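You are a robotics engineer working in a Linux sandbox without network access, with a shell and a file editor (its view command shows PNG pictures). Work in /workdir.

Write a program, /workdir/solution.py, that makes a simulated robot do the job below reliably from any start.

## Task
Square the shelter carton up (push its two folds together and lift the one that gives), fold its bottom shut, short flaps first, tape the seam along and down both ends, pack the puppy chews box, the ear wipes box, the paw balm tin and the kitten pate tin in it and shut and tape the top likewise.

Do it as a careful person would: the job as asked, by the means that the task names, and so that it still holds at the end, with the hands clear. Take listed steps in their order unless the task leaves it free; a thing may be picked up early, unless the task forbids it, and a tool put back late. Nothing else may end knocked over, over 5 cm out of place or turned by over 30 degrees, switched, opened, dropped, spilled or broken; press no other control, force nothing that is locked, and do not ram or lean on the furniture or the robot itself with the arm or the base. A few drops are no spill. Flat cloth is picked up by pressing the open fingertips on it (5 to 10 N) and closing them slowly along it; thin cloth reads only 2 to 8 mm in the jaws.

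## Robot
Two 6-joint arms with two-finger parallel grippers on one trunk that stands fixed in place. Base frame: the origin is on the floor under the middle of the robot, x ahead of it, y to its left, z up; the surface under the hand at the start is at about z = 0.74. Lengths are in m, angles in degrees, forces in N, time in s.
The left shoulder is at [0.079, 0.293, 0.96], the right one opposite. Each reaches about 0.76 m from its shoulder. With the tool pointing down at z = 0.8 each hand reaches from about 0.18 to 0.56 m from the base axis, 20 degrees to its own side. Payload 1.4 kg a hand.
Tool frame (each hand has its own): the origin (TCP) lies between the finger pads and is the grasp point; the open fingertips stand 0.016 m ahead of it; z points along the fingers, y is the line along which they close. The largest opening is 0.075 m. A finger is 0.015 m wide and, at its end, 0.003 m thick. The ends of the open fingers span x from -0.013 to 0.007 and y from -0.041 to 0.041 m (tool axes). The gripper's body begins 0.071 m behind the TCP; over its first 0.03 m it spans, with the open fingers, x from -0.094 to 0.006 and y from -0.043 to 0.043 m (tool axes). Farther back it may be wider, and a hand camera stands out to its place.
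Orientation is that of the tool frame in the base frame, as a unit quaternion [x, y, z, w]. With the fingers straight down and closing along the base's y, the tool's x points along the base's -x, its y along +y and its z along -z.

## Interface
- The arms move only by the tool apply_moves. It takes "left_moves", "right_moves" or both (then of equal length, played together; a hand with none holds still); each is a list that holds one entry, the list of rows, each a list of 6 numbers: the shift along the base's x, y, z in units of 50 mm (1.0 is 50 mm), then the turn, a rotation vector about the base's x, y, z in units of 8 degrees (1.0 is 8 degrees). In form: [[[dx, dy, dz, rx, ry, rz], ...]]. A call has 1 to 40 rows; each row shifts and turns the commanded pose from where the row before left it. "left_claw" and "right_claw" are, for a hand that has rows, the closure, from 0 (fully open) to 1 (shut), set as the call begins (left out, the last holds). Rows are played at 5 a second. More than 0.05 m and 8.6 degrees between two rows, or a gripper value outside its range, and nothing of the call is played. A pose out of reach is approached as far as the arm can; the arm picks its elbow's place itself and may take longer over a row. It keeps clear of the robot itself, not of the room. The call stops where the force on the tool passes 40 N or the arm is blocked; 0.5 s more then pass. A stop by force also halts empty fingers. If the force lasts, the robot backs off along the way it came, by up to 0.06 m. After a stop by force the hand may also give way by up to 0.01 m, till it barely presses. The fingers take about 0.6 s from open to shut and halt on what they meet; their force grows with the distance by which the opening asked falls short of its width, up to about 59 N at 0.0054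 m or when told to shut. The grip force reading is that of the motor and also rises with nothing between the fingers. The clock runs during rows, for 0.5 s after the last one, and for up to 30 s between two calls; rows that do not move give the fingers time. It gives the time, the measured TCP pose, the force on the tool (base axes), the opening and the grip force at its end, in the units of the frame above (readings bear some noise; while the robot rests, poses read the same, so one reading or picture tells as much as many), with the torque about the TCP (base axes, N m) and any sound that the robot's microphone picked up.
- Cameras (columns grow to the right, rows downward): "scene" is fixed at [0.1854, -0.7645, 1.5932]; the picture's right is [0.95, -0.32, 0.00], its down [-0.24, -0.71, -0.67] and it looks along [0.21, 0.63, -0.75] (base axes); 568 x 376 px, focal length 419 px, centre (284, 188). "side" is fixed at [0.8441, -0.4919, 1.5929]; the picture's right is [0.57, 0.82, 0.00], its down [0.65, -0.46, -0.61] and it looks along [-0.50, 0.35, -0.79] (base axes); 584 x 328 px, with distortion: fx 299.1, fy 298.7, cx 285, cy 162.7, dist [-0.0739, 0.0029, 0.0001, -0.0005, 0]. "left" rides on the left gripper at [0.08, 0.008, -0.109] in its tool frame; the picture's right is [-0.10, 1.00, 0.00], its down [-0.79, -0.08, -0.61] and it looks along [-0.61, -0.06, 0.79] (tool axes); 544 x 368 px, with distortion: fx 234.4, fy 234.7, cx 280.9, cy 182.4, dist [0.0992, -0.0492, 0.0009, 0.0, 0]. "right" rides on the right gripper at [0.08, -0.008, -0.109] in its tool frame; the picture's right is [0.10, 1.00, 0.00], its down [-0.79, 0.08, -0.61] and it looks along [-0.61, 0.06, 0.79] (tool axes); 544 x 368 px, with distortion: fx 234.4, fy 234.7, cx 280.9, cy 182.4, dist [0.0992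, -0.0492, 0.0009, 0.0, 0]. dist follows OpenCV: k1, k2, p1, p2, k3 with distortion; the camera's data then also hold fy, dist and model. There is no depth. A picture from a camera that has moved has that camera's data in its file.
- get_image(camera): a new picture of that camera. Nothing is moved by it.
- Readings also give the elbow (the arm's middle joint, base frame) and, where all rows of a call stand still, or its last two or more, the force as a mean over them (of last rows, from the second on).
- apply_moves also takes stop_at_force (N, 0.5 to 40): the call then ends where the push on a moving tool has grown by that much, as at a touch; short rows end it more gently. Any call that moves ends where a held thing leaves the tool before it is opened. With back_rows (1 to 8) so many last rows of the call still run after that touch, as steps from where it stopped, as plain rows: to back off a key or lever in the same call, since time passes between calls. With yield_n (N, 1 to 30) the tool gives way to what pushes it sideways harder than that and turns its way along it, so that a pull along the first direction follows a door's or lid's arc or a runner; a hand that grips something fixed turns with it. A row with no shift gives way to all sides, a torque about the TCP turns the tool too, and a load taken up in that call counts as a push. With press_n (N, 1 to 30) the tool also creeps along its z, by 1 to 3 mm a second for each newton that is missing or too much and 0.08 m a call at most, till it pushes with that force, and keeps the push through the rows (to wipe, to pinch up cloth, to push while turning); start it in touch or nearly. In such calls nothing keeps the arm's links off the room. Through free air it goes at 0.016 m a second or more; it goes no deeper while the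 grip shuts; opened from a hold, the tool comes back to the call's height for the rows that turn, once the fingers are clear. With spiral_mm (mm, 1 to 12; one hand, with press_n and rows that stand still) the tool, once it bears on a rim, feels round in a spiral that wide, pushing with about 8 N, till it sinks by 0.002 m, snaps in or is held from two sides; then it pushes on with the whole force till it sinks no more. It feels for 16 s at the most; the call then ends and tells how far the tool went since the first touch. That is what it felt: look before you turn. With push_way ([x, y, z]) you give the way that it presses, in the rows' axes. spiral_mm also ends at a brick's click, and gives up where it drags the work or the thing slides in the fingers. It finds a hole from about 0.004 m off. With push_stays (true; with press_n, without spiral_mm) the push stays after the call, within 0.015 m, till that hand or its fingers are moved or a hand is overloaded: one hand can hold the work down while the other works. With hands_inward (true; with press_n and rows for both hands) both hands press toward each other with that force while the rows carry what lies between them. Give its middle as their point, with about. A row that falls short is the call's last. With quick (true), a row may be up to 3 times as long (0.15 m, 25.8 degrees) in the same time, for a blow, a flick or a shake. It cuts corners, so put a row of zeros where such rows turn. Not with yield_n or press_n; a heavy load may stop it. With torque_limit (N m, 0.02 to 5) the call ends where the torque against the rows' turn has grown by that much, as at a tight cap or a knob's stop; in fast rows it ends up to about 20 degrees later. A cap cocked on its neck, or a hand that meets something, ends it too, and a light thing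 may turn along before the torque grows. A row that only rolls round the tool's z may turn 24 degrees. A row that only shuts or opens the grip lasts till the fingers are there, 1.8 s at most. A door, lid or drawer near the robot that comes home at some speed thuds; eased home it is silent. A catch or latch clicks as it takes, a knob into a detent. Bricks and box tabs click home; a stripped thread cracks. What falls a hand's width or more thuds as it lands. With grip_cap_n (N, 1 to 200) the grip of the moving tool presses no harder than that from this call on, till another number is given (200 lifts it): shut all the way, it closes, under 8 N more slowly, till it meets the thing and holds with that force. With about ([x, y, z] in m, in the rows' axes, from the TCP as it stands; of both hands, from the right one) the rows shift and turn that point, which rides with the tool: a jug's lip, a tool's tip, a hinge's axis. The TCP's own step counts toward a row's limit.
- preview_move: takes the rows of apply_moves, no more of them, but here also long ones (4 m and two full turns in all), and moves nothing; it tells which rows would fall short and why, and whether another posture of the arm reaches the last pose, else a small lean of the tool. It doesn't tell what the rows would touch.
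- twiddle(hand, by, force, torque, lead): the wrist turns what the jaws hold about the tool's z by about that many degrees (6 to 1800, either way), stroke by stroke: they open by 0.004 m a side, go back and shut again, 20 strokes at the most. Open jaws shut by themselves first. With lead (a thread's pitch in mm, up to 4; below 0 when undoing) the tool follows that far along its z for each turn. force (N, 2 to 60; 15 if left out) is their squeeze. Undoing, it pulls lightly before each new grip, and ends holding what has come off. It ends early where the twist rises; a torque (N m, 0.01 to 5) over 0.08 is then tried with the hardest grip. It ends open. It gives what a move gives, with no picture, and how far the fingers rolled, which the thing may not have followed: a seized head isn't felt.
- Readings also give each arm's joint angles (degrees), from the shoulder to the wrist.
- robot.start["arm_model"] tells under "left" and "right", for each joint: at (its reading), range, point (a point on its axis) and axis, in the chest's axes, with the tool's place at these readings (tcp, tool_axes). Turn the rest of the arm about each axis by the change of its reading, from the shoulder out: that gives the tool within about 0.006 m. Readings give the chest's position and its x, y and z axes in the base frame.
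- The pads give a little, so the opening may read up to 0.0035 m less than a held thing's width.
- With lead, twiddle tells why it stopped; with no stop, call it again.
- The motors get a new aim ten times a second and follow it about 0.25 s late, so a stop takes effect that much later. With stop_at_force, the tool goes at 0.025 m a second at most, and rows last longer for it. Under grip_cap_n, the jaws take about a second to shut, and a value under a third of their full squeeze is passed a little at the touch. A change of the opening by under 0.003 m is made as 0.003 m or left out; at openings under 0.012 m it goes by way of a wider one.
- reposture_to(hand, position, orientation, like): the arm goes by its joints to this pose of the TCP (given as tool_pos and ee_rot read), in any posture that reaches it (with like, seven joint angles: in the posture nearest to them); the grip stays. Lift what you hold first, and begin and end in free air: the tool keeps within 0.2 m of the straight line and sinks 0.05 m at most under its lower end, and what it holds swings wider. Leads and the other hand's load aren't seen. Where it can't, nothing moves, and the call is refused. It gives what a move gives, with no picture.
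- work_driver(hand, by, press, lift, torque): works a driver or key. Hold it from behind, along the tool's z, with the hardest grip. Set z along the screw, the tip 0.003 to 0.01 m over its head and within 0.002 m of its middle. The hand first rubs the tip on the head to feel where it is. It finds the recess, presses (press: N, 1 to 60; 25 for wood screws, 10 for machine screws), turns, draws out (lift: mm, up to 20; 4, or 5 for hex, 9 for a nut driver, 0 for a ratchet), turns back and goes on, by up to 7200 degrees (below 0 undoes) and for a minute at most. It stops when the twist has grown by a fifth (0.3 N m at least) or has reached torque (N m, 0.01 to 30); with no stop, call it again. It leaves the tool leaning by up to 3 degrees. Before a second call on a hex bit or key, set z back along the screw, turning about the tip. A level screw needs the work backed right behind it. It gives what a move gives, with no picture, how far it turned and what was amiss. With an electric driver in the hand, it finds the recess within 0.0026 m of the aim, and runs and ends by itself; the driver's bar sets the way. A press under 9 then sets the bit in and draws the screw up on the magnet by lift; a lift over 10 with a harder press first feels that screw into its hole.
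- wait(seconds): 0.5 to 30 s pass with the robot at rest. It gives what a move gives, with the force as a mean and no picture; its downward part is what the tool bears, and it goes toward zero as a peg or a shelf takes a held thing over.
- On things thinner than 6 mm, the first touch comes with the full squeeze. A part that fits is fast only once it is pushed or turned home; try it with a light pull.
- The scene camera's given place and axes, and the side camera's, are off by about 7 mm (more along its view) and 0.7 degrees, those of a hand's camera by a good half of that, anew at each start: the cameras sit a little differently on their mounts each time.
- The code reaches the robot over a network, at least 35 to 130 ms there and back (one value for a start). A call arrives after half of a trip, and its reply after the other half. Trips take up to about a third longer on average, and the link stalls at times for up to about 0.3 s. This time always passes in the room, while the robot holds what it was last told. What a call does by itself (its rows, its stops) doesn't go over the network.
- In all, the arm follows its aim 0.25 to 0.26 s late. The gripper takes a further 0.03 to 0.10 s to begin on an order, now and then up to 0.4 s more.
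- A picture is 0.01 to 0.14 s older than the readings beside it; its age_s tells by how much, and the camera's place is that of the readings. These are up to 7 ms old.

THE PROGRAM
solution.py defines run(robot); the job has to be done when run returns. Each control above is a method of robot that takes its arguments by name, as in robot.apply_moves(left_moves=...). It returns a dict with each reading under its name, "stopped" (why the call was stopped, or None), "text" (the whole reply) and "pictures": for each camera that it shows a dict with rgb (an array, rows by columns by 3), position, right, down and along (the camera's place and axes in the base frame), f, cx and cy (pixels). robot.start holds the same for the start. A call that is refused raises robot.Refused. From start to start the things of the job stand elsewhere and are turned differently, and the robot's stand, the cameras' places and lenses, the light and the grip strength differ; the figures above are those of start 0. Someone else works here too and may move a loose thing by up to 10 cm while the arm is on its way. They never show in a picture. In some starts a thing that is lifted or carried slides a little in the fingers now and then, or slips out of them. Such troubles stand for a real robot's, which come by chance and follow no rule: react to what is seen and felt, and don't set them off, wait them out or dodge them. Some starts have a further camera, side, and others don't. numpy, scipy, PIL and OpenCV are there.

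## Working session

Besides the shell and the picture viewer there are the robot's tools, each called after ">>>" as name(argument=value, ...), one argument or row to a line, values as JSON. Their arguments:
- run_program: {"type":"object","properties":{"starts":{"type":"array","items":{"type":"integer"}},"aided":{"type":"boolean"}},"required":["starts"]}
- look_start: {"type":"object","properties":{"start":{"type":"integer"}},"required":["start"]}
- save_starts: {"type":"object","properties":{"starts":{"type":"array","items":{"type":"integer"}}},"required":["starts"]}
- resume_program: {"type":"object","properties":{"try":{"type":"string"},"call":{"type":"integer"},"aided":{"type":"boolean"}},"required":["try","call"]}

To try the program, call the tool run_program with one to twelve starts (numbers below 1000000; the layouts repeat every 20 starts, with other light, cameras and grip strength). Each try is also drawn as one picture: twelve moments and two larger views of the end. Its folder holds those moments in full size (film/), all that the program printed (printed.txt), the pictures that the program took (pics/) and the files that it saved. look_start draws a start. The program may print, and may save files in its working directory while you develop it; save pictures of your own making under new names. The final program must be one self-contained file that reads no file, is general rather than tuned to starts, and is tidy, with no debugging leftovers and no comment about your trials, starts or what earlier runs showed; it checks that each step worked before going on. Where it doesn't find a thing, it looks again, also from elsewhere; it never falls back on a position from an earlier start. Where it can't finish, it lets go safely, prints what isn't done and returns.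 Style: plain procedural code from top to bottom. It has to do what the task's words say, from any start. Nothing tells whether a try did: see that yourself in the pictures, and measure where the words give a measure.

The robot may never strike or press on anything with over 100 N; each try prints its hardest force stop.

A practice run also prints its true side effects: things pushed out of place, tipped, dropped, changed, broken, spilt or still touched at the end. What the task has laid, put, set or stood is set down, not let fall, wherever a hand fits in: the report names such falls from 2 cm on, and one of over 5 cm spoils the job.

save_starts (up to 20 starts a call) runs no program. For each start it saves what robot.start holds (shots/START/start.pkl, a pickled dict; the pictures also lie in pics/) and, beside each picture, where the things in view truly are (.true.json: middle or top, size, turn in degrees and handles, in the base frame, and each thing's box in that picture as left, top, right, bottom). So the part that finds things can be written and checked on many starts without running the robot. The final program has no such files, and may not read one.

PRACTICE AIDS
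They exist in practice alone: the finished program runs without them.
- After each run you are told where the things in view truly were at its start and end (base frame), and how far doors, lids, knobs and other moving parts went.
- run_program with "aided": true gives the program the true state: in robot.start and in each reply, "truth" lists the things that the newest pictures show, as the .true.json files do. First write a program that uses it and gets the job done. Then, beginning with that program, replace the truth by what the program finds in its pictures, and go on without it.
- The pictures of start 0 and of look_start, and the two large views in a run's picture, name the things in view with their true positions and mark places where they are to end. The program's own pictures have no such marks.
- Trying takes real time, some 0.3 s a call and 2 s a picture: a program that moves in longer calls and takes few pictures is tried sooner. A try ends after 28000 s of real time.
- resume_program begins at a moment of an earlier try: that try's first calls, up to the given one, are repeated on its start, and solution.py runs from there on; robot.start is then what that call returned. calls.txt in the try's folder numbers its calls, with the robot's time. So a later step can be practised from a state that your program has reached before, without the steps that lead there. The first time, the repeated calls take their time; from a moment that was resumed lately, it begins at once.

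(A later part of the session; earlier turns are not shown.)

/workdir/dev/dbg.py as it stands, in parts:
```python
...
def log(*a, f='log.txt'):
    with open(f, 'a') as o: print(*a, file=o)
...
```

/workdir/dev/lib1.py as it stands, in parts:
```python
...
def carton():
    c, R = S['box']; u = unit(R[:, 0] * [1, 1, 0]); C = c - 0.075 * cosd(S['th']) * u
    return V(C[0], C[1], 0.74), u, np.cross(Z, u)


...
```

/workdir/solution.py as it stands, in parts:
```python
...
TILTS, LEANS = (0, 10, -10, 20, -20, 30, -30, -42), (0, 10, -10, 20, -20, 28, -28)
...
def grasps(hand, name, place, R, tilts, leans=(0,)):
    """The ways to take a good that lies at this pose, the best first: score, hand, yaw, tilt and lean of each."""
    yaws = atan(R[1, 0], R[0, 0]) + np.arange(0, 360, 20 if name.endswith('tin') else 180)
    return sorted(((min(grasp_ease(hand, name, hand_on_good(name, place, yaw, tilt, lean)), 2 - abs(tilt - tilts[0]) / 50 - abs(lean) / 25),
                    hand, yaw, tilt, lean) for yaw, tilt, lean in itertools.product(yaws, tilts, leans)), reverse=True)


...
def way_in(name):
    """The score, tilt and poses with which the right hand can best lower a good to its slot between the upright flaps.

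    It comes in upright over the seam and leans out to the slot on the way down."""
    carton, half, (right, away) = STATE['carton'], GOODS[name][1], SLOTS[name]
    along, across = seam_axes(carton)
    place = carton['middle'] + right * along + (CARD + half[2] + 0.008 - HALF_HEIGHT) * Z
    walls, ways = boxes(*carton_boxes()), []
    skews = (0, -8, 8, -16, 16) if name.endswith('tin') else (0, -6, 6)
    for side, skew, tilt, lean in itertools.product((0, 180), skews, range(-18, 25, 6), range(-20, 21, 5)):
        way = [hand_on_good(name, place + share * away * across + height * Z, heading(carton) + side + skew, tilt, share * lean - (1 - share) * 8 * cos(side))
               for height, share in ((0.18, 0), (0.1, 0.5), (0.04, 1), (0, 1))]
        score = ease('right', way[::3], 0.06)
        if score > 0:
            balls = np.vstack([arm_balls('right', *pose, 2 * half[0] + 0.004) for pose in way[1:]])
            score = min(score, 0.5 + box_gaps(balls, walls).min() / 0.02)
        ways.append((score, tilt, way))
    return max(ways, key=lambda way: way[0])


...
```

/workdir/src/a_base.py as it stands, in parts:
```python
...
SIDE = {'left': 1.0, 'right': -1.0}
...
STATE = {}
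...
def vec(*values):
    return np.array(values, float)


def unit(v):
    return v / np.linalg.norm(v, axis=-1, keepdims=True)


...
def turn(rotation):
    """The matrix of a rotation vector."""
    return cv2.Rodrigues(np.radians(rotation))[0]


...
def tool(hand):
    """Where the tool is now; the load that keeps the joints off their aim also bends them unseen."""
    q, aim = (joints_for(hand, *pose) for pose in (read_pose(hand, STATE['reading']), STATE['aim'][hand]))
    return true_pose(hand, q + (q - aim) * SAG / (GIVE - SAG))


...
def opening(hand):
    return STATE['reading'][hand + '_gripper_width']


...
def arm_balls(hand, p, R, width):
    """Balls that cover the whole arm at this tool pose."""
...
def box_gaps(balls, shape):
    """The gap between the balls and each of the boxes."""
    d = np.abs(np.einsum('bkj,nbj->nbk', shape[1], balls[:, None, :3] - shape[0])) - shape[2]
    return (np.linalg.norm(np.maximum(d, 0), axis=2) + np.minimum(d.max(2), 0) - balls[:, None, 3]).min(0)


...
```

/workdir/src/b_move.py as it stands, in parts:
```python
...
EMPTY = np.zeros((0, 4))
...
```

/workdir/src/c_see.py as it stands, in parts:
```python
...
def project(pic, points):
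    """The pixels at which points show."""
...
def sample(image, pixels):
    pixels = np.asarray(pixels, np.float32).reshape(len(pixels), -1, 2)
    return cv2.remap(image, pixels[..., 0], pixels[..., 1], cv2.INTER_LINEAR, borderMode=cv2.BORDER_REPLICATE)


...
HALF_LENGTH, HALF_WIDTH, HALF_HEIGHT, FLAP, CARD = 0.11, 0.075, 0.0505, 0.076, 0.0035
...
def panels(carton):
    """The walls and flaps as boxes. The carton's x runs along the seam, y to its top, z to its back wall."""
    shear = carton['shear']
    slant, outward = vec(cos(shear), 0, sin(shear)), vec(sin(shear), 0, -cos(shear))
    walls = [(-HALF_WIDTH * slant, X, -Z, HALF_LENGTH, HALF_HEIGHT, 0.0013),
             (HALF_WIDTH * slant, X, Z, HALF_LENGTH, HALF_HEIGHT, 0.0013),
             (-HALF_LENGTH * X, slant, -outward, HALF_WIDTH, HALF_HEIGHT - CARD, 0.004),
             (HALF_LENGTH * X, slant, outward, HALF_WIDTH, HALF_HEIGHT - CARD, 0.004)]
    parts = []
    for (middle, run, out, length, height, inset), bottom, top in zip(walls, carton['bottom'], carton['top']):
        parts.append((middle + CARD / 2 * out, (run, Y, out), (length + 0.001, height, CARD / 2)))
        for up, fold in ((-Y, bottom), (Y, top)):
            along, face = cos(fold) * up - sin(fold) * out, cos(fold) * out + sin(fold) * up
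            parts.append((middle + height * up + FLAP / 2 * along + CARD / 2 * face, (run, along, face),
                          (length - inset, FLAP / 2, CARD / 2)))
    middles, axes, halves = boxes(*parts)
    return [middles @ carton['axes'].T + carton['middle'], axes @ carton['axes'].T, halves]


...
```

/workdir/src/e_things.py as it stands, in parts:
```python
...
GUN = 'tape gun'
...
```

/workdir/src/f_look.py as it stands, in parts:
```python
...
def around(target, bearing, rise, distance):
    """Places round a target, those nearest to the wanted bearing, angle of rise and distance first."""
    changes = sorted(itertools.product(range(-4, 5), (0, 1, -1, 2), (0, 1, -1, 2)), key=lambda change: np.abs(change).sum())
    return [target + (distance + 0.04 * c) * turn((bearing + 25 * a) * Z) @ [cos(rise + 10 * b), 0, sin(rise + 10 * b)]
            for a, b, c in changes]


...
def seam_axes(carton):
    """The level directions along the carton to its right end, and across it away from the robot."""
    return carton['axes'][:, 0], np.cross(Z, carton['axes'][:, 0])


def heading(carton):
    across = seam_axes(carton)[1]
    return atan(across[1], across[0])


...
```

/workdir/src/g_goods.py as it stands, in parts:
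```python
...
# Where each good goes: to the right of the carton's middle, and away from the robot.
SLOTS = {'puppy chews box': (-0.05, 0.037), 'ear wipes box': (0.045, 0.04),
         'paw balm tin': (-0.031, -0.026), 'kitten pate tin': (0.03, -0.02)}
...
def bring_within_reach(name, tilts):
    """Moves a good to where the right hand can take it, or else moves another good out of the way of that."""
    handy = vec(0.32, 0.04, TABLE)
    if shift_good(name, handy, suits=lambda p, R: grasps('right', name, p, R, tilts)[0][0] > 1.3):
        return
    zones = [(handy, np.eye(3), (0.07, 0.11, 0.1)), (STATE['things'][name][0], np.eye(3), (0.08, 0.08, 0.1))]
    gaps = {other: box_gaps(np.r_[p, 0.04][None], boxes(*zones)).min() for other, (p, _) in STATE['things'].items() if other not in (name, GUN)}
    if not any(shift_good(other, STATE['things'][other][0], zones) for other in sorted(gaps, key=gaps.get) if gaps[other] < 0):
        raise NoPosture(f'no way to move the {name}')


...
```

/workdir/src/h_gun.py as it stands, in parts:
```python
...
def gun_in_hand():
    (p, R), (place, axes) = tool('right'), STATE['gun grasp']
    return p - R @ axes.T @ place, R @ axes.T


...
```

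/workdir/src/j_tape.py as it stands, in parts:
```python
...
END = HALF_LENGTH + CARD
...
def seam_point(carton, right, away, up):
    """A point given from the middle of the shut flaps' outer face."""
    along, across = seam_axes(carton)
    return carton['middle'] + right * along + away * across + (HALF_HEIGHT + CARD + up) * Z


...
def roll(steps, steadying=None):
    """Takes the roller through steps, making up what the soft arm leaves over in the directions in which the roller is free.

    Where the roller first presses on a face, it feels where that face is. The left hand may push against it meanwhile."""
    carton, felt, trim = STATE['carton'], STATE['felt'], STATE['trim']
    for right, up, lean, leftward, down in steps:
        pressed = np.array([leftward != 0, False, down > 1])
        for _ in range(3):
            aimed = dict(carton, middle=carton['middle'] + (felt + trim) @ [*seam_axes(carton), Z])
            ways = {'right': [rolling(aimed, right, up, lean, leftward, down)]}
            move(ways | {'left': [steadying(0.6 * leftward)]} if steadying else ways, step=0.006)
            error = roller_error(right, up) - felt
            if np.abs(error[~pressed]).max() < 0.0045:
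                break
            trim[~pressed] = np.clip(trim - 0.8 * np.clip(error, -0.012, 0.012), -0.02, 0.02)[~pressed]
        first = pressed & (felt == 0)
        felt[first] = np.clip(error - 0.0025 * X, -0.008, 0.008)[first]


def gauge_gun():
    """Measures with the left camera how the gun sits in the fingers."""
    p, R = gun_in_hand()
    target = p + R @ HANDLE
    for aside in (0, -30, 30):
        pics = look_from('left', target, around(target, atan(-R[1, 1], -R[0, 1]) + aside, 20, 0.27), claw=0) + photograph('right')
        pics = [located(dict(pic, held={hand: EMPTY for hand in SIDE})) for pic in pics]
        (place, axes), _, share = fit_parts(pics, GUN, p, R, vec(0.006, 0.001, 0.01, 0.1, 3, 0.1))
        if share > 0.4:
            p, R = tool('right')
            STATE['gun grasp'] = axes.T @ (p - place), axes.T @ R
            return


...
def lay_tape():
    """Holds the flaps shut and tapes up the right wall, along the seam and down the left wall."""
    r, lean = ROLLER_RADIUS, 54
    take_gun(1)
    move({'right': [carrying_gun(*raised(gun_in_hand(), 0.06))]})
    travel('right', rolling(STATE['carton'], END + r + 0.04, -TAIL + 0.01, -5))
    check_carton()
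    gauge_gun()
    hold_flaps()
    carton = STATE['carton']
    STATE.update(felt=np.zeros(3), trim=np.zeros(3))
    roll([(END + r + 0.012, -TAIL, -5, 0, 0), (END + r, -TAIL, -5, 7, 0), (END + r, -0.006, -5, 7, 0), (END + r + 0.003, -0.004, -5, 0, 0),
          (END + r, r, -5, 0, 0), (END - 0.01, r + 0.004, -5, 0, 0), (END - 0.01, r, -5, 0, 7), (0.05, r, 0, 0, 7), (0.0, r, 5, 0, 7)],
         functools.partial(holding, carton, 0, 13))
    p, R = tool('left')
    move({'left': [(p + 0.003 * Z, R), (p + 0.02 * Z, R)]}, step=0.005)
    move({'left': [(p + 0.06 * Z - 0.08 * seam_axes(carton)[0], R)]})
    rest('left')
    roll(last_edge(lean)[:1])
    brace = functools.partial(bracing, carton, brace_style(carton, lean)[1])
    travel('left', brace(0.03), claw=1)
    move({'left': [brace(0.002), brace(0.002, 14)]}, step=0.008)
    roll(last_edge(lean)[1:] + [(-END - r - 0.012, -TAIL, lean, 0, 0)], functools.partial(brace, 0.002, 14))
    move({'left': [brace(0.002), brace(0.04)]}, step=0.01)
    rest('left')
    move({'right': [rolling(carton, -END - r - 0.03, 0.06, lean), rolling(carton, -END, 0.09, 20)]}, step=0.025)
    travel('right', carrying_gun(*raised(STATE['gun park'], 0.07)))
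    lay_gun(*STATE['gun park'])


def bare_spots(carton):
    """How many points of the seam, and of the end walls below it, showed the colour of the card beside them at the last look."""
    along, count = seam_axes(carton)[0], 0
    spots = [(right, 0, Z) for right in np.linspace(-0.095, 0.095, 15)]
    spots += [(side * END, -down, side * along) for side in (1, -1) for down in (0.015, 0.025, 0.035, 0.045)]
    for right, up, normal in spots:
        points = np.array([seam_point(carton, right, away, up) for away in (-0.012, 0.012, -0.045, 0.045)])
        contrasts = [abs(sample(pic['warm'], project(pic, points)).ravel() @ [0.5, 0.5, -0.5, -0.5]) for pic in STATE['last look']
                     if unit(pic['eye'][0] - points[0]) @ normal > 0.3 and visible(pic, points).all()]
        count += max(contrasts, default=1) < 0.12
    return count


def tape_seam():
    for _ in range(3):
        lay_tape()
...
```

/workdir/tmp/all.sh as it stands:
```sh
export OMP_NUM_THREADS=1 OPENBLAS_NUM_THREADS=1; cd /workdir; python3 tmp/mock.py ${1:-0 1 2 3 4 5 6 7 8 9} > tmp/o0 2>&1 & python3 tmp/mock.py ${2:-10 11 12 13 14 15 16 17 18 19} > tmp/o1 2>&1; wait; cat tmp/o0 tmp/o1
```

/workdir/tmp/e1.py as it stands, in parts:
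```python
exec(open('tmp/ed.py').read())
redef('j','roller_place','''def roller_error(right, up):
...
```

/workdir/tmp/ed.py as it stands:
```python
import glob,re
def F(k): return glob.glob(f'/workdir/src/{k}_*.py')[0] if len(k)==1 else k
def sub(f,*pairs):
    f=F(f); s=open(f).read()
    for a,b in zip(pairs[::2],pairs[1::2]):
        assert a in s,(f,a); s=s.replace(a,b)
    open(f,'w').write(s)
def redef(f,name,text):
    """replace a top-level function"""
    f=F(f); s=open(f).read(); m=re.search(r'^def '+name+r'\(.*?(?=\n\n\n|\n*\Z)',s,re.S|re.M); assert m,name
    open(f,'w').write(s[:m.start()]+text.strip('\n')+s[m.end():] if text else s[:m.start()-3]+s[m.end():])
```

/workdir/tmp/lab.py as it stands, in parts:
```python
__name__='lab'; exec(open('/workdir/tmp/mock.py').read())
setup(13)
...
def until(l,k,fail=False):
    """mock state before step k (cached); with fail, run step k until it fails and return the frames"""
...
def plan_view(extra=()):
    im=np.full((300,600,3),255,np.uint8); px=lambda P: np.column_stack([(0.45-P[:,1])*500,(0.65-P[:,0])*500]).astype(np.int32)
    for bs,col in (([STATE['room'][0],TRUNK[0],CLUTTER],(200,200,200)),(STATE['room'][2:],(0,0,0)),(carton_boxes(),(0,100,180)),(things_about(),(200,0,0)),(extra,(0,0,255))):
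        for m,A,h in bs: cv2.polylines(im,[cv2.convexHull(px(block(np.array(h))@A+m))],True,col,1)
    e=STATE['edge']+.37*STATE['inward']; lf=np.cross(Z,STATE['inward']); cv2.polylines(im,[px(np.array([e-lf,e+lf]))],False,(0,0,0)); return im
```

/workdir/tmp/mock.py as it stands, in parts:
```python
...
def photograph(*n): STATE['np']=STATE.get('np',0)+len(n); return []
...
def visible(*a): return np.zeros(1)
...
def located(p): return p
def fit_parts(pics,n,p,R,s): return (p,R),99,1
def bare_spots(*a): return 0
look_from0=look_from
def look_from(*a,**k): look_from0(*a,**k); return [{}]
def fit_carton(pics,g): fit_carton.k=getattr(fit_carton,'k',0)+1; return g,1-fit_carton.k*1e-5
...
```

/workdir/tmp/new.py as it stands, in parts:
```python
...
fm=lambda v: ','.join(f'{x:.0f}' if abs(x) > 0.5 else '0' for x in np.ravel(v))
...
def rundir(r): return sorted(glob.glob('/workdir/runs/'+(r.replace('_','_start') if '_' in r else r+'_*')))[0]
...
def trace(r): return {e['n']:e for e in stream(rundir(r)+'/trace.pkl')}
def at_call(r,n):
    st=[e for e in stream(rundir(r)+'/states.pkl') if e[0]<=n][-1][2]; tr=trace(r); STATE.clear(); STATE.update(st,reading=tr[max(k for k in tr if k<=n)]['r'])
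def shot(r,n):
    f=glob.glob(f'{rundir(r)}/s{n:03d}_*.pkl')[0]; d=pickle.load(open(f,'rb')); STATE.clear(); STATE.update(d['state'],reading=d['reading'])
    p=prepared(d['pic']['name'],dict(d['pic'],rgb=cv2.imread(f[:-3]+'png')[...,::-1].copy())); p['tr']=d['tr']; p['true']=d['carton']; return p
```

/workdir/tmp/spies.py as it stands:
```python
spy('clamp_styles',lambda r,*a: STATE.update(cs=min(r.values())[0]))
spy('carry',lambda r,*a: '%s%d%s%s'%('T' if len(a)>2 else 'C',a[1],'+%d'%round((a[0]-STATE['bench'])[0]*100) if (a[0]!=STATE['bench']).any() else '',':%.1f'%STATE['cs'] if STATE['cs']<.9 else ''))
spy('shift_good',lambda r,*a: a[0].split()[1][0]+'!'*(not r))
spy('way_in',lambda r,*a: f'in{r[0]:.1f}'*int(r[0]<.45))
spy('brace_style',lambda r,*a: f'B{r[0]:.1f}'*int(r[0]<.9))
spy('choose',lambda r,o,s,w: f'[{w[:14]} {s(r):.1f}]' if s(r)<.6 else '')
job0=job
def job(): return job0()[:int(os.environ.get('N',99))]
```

```bash
cd /workdir; cat > tmp/e.py <<'E'
exec(open('tmp/ed.py').read())
sub('c',"FLAP / 2 * along + CARD / 2 * face,","FLAP / 2 * along + CARD / 2 * out,")
sub('j',"(HALF_HEIGHT + CARD + up) * Z","(HALF_HEIGHT + CARD / 2 + up) * Z","(END + r, -0.006, -5, 7, 0), (END + r + 0.003, -0.004, -5, 0, 0)","(END + r, -0.01, -5, 7, 0), (END + r + 0.003, -0.008, -5, 0, 0)",
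"if np.abs(error[~pressed]).max() < 0.0045:","if np.abs(error[~pressed]).max() < 0.0045 or np.abs(error * pressed).max() > 0.025:")
sub('g',"half[2] + 0.008 - HALF_HEIGHT","half[2] + 0.009 - HALF_HEIGHT")
E
python3 tmp/e.py; cat > tmp/t.py <<'E'
exec(open('/workdir/tmp/new.py').read())
def gun_off(p, R, t):
    c, h = R.T @ (t['centre'] - p), R.T @ (t['handles'][0] - p)
    return vec(c[0], c[1], h[2], c[2], c[2] + (c[2] - h[2]) * 0.1415 / (c[0] - h[0])) * 1000
ims=[]
for r,n in (('067_5',155),('067_5',384),('067_5',453),('067_9',167),('067_9',484)):
    pics=[shot(r,n-1),shot(r,n)]; t=pics[1]['tr']['red tape gun']; p,R=gun_in_hand(); pics=[located(dict(pic, held={hand: EMPTY for hand in SIDE})) for pic in pics]
    o=[fit_parts(ps, GUN, p, R, vec(0.006, 0.001, 0.01, 0.1, 3, 0.1)) for ps in (pics[:1],pics[1:])]
    print(r,n,fm(gun_off(p,R,t)),*[f'| {fm(gun_off(*f[0],t))} {f[2]:.2f}' for f in o])
    if n==384: ims.append(pics[0]['rgb'][...,::-1])
for ns in ((432,434,435),(573,575,576)):
    pics=[shot('067_5',n) for n in ns]; carton=fit_carton(pics,STATE['carton'])[0]; along=seam_axes(carton)[0]
    spots = [(right, 0, Z) for right in np.linspace(-0.095, 0.095, 15)]+[(side * END, -down, side * along) for side in (1, -1) for down in (0.015, 0.025, 0.035, 0.045)]
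    for right, up, normal in spots:
        points = np.array([seam_point(carton, right, away, up) for away in (-0.012, 0.012, -0.045, 0.045)])
        print(''.join(f"{pic['name'][0]}{100*sample(pic['warm'], project(pic, points)).ravel() @ [0.5, 0.5, -0.5, -0.5]:.0f}" for pic in pics if unit(pic['eye'][0] - points[0]) @ normal > 0.3 and visible(pic, points).all()),end=' ')
    print(); u,v=project(pics[2],carton['middle']).astype(int); ims.append(cv2.resize(pics[2]['rgb'][v-60:v+62,u-45:u+45,::-1],(270,368),interpolation=cv2.INTER_CUBIC))
cv2.imwrite('tmp/m.png',cv2.resize(np.hstack(ims),None,fx=.85,fy=.85))
E
python3 tmp/t.py
```

```text
067_5 155 -2,0,5,3,0 | -1,0,-1,-1,-1 0.62 | -5,-2,4,3,1 0.37
067_5 384 -5,-1,2,1,-2 | -2,-1,-4,-2,1 0.55 | -5,-3,3,3,2 0.44
067_5 453 -4,0,2,-1,-5 | -1,0,-2,-3,-3 0.64 | -5,-2,5,0,-6 0.27
067_9 167 -1,1,6,3,0 | 0,0,1,0,-2 0.67 | -5,-1,3,1,-3 0.34
067_9 484 0,0,-1,-3,-7 | 1,0,-4,-3,-2 0.60 | -4,-1,0,-2,-6 0.31
r12l72 r5l71 r-1 r-3 r-3 r1l77 r7l74 r14l76 r21l73 r28l78 r36l75 r43l75 r48l74 r52l77s59 r55l75     l62 l58 l55 l56 
r9l71 r2l72 r-3 r-4 r-2 r2l72 r9l75 r16l71 r22l72 r31l75 r38l74 r45l73 r49l73s61 r52l73s61 r55l72     l59 l57 l58 l55 
```

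View /workdir/tmp/m.png

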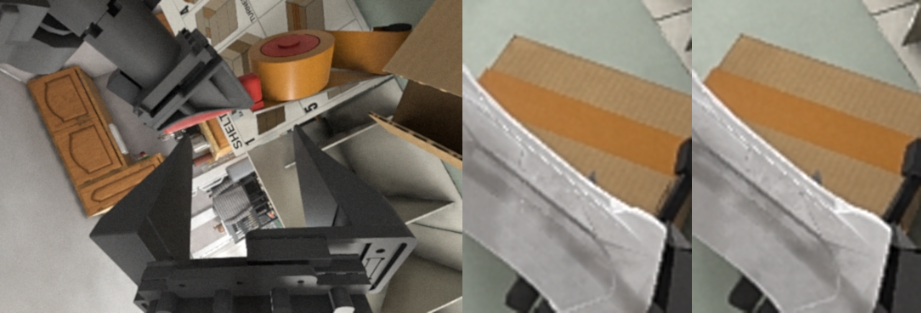

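```bash
cd /workdir; cat > tmp/e.py <<'E'
exec(open('tmp/ed.py').read())
sub('j',", claw=0) + photograph('right')\n",", claw=0)\n")
redef('j','bare_spots','''
def bare_spots(carton):
    """How many points of the seam, and of the end walls below it, look like the card beside them."""
    along, wall = seam_axes(carton)[0], seam_point(carton, END, 0, -0.03)
    eyes = [eye for eye in around(wall, heading(carton) - 105, 40, 0.24) if unit(eye - wall) @ along > 0.42]
    pics, count = STATE['last look'] + look_from('right', wall, eyes, claw=0), 0
    spots = [(right, 0, Z) for right in np.linspace(-0.095, 0.095, 15)]
    spots += [(side * END, -down, side * along) for side in (1, -1) for down in (0.012, 0.022, 0.032, 0.042)]
    for right, up, normal in spots:
        points = np.array([seam_point(carton, right, away, up) for away in (-0.012, 0.012, -0.045, 0.045)])
        contrasts = [abs(sample(pic[channel], project(pic, points)).ravel() @ [0.5, 0.5, -0.5, -0.5]) for pic in pics for channel in ('warm', 'light')
                     if unit(pic['eye'][0] - points[0]) @ normal > 0.3 and visible(pic, points).all()]
        count += max(contrasts, default=1) < 0.11
    return count
''')
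sub('/workdir/tmp/mock.py',"def bare_spots(*a): return 0\n","","return [{}]","STATE['last look']=[]; return []")
E
python3 tmp/e.py; cat > tmp/t.py <<'E'
exec(open('/workdir/tmp/new.py').read())
pics=[shot('067_5',n) for n in (432,434,435)]; carton=fit_carton(pics,STATE['carton'])[0]
for off in (0,0.045):
  for right in np.linspace(-0.095, 0.095, 15)[:7]:
    points = np.array([seam_point(carton, right, off+away*(1 if not off else .3), 0) for away in (-0.012, 0.012, -0.045, 0.045)]); pic=pics[0]
    print(fm([100*sample(pic[c], project(pic, points)).ravel() @ [0.5, 0.5, -0.5, -0.5] for c in ('warm','light')]),end=' ')
  print()
E
python3 tmp/t.py; cat > tmp/t.py <<'E'
exec(open('/workdir/tmp/lab.py').read())
until(27,12); a=plan_view(); print(STATE['things']['puppy chews box'][0],STATE['bench'])
for h in SIDE:
    g=grasps(h,'puppy chews box',*STATE['things']['puppy chews box'],TILTS,LEANS)[0]; print(g)
s,t,w=way_in('puppy chews box'); print(s,t)
for x in (.36,.40,.44):
  print([round(max(grasps('right','puppy chews box',vec(x,y,.757),turn(yaw*Z),(t,t-6,t-12))[0][0] for yaw in range(0,180,30)),1) for y in (-.04,0,.04,.08,.12)])
cv2.imwrite('tmp/m.png',a[:,:450])
E
FRESH=1 python3 tmp/t.py
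```

```text
12,7 5,13 -1,16 -3,17 -3,16 1,14 7,10 
0,-1 0,0 0,1 0,-1 0,0 1,0 0,0 Traceback (most recent call last):
  File "/workdir/tmp/t.py", line 2, in <module>
    until(27,12); a=plan_view(); print(STATE['things']['puppy chews box'][0],STATE['bench'])
    ~~~~~^^^^^^^
  File "<string>", line 22, in until
  File "<string>", line 61, in park_gun
  File "<string>", line 23, in take_gun
  File "<string>", line 93, in look_at
IndexError: list index out of range
```

View /workdir/tmp/m.png

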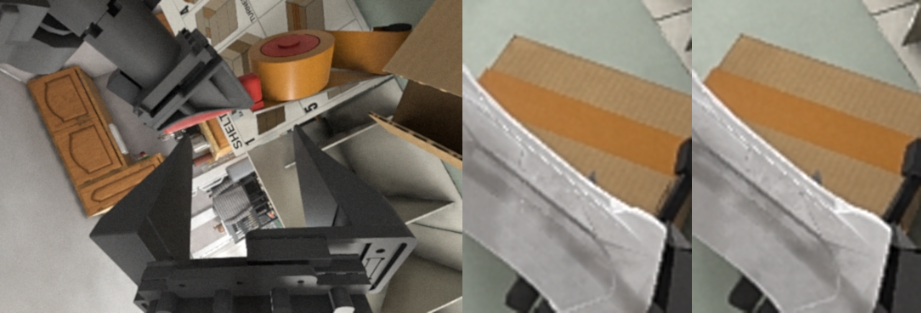

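```bash
cd /workdir; sed -i 's/default=1) < 0.11/default=1) < 0.075/' src/j_tape.py; sed -i "s/STATE\['last look'\]=\[\]; return \[\]/return [dict(eye=(Z,))]/" tmp/mock.py; FRESH=1 python3 tmp/t.py
```

```text
[0.68  0.1   0.757] [ 0.4918 -0.1743  0.74  ]
(1.1600000000000001, 'left', np.float64(65.99999999999999), -42, 0)
(np.float64(-1.3912525152843598), 'right', np.float64(246.0), 30, 28)
0.83610897219119 24
[2.0, 2.0, 2.0, 2.0, np.float64(1.2)]
[np.float64(-0.0), 2.0, np.float64(-0.3), np.float64(1.6), np.float64(0.3)]
[np.float64(-0.1), np.float64(0.3), np.float64(-0.4), np.float64(0.2), np.float64(-0.6)]
```

View /workdir/tmp/m.png

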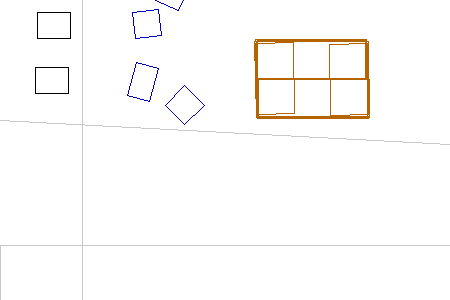

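```bash
cd /workdir; sed -i "s/handy = vec(0.32, 0.04, TABLE)/handy = STATE['bench'] + [-0.065, 0.21, 0]/" src/g_goods.py; (sh tmp/all.sh "27 26" "47 28" | cut -c1-160); cat > tmp/t.py <<'E'
exec(open('/workdir/tmp/new.py').read())
for r in ('067_5','067_9'):
  tr=trace(r); L={int(l.split()[0]):l.strip() for l in open(rundir(r)+'/log.txt') if l[0].isdigit()}
  for n in tr:
    if L[n].split()[1]=='pack' and n+1 in L and L[n+1].split()[1]=='release':
        at_call(r,n); name=STATE['load']['name']; b=arm_balls('right',*tool('right'),opening('right')); g=box_gaps(b,panels(STATE['carton']))
        z=[[t['centre'] for t in tr[k]['r']['truth'] if t['name']==name] for k in (n,n+2)]; c=STATE['carton']
        print(r,n,name.split()[1],'gap',fm(g.min()*1000),g.argmin(),'F',fm(tr[n]['r']['right_contact_force']),[fm(np.array([*seam_axes(c),Z])@(q[0]-c['middle'])*1000) for q in z if q],[L[k].split('| C')[-1][:20] for k in (n-2,n-1,n,n+2) if '| C' in L[k]])
E
python3 tmp/t.py
```

```text
27 x49 c p T0 C41 T0+4 T0 c! p c w b p C41
26 x35 c p T-8 C31 [tip the carton 0.5] T7+4:0.5 T0 c w b C31 B0.1
47 x49 c T0 C41 [look 0.5] T0+4 T0 c w b p C41
28 x36 b p T0 C32 C-3 T0+2 T0 c C32 B0.5
067_5 245 chews gap 8 0 F -2,-2,6 ['-51,46,-19', '-52,49,-30'] [' 412,-170,793 y1 p90', ' 412,-170,793 y1 p90', ' 415,-168,793 y0 p90', ' 415,-168,793 y0 p90']
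067_5 269 wipes gap 2 11 F 0,-1,3 ['44,47,-26', '46,48,-34'] [' 415,-168,793 y0 p90', ' 413,-176,793 y2 p90']
067_5 291 balm gap -3 11 F 0,0,0 ['-26,-20,-23', '-24,-23,-32'] [' 413,-176,793 y2 p90']
067_5 328 pate gap 0 2 F -1,1,-1 ['31,-13,-21', '30,-14,-31'] []
067_9 291 chews gap 8 2 F -2,-2,3 ['-46,44,-19', '-45,46,-30'] [' 441,-167,793 y0 p90', ' 443,-164,793 y0 p90', ' 443,-163,793 y0 p90']
067_9 316 wipes gap 2 11 F 0,1,1 ['46,44,-26', '46,47,-34'] [' 441,-171,793 y2 p90', ' 442,-171,793 y2 p90', ' 442,-172,793 y2 p90']
067_9 352 balm gap -3 11 F 1,1,0 ['-31,-23,-24', '-29,-25,-32'] [' 442,-171,793 y2 p90', ' 441,-171,793 y2 p90', ' 439,-170,793 y2 p90']
067_9 425 pate gap 3 2 F 0,0,-1 ['30,-17,-21', '28,-17,-31'] [' 439,-170,793 y2 p90', ' 439,-170,793 y2 p90']
```

```bash
cd /workdir; sed -i "s/'ear wipes box': (0.045, 0.04)/'ear wipes box': (0.039, 0.04)/" src/g_goods.py
python3 build.py 20; cp -r src bak/src_07
```

```text
(no output)
```

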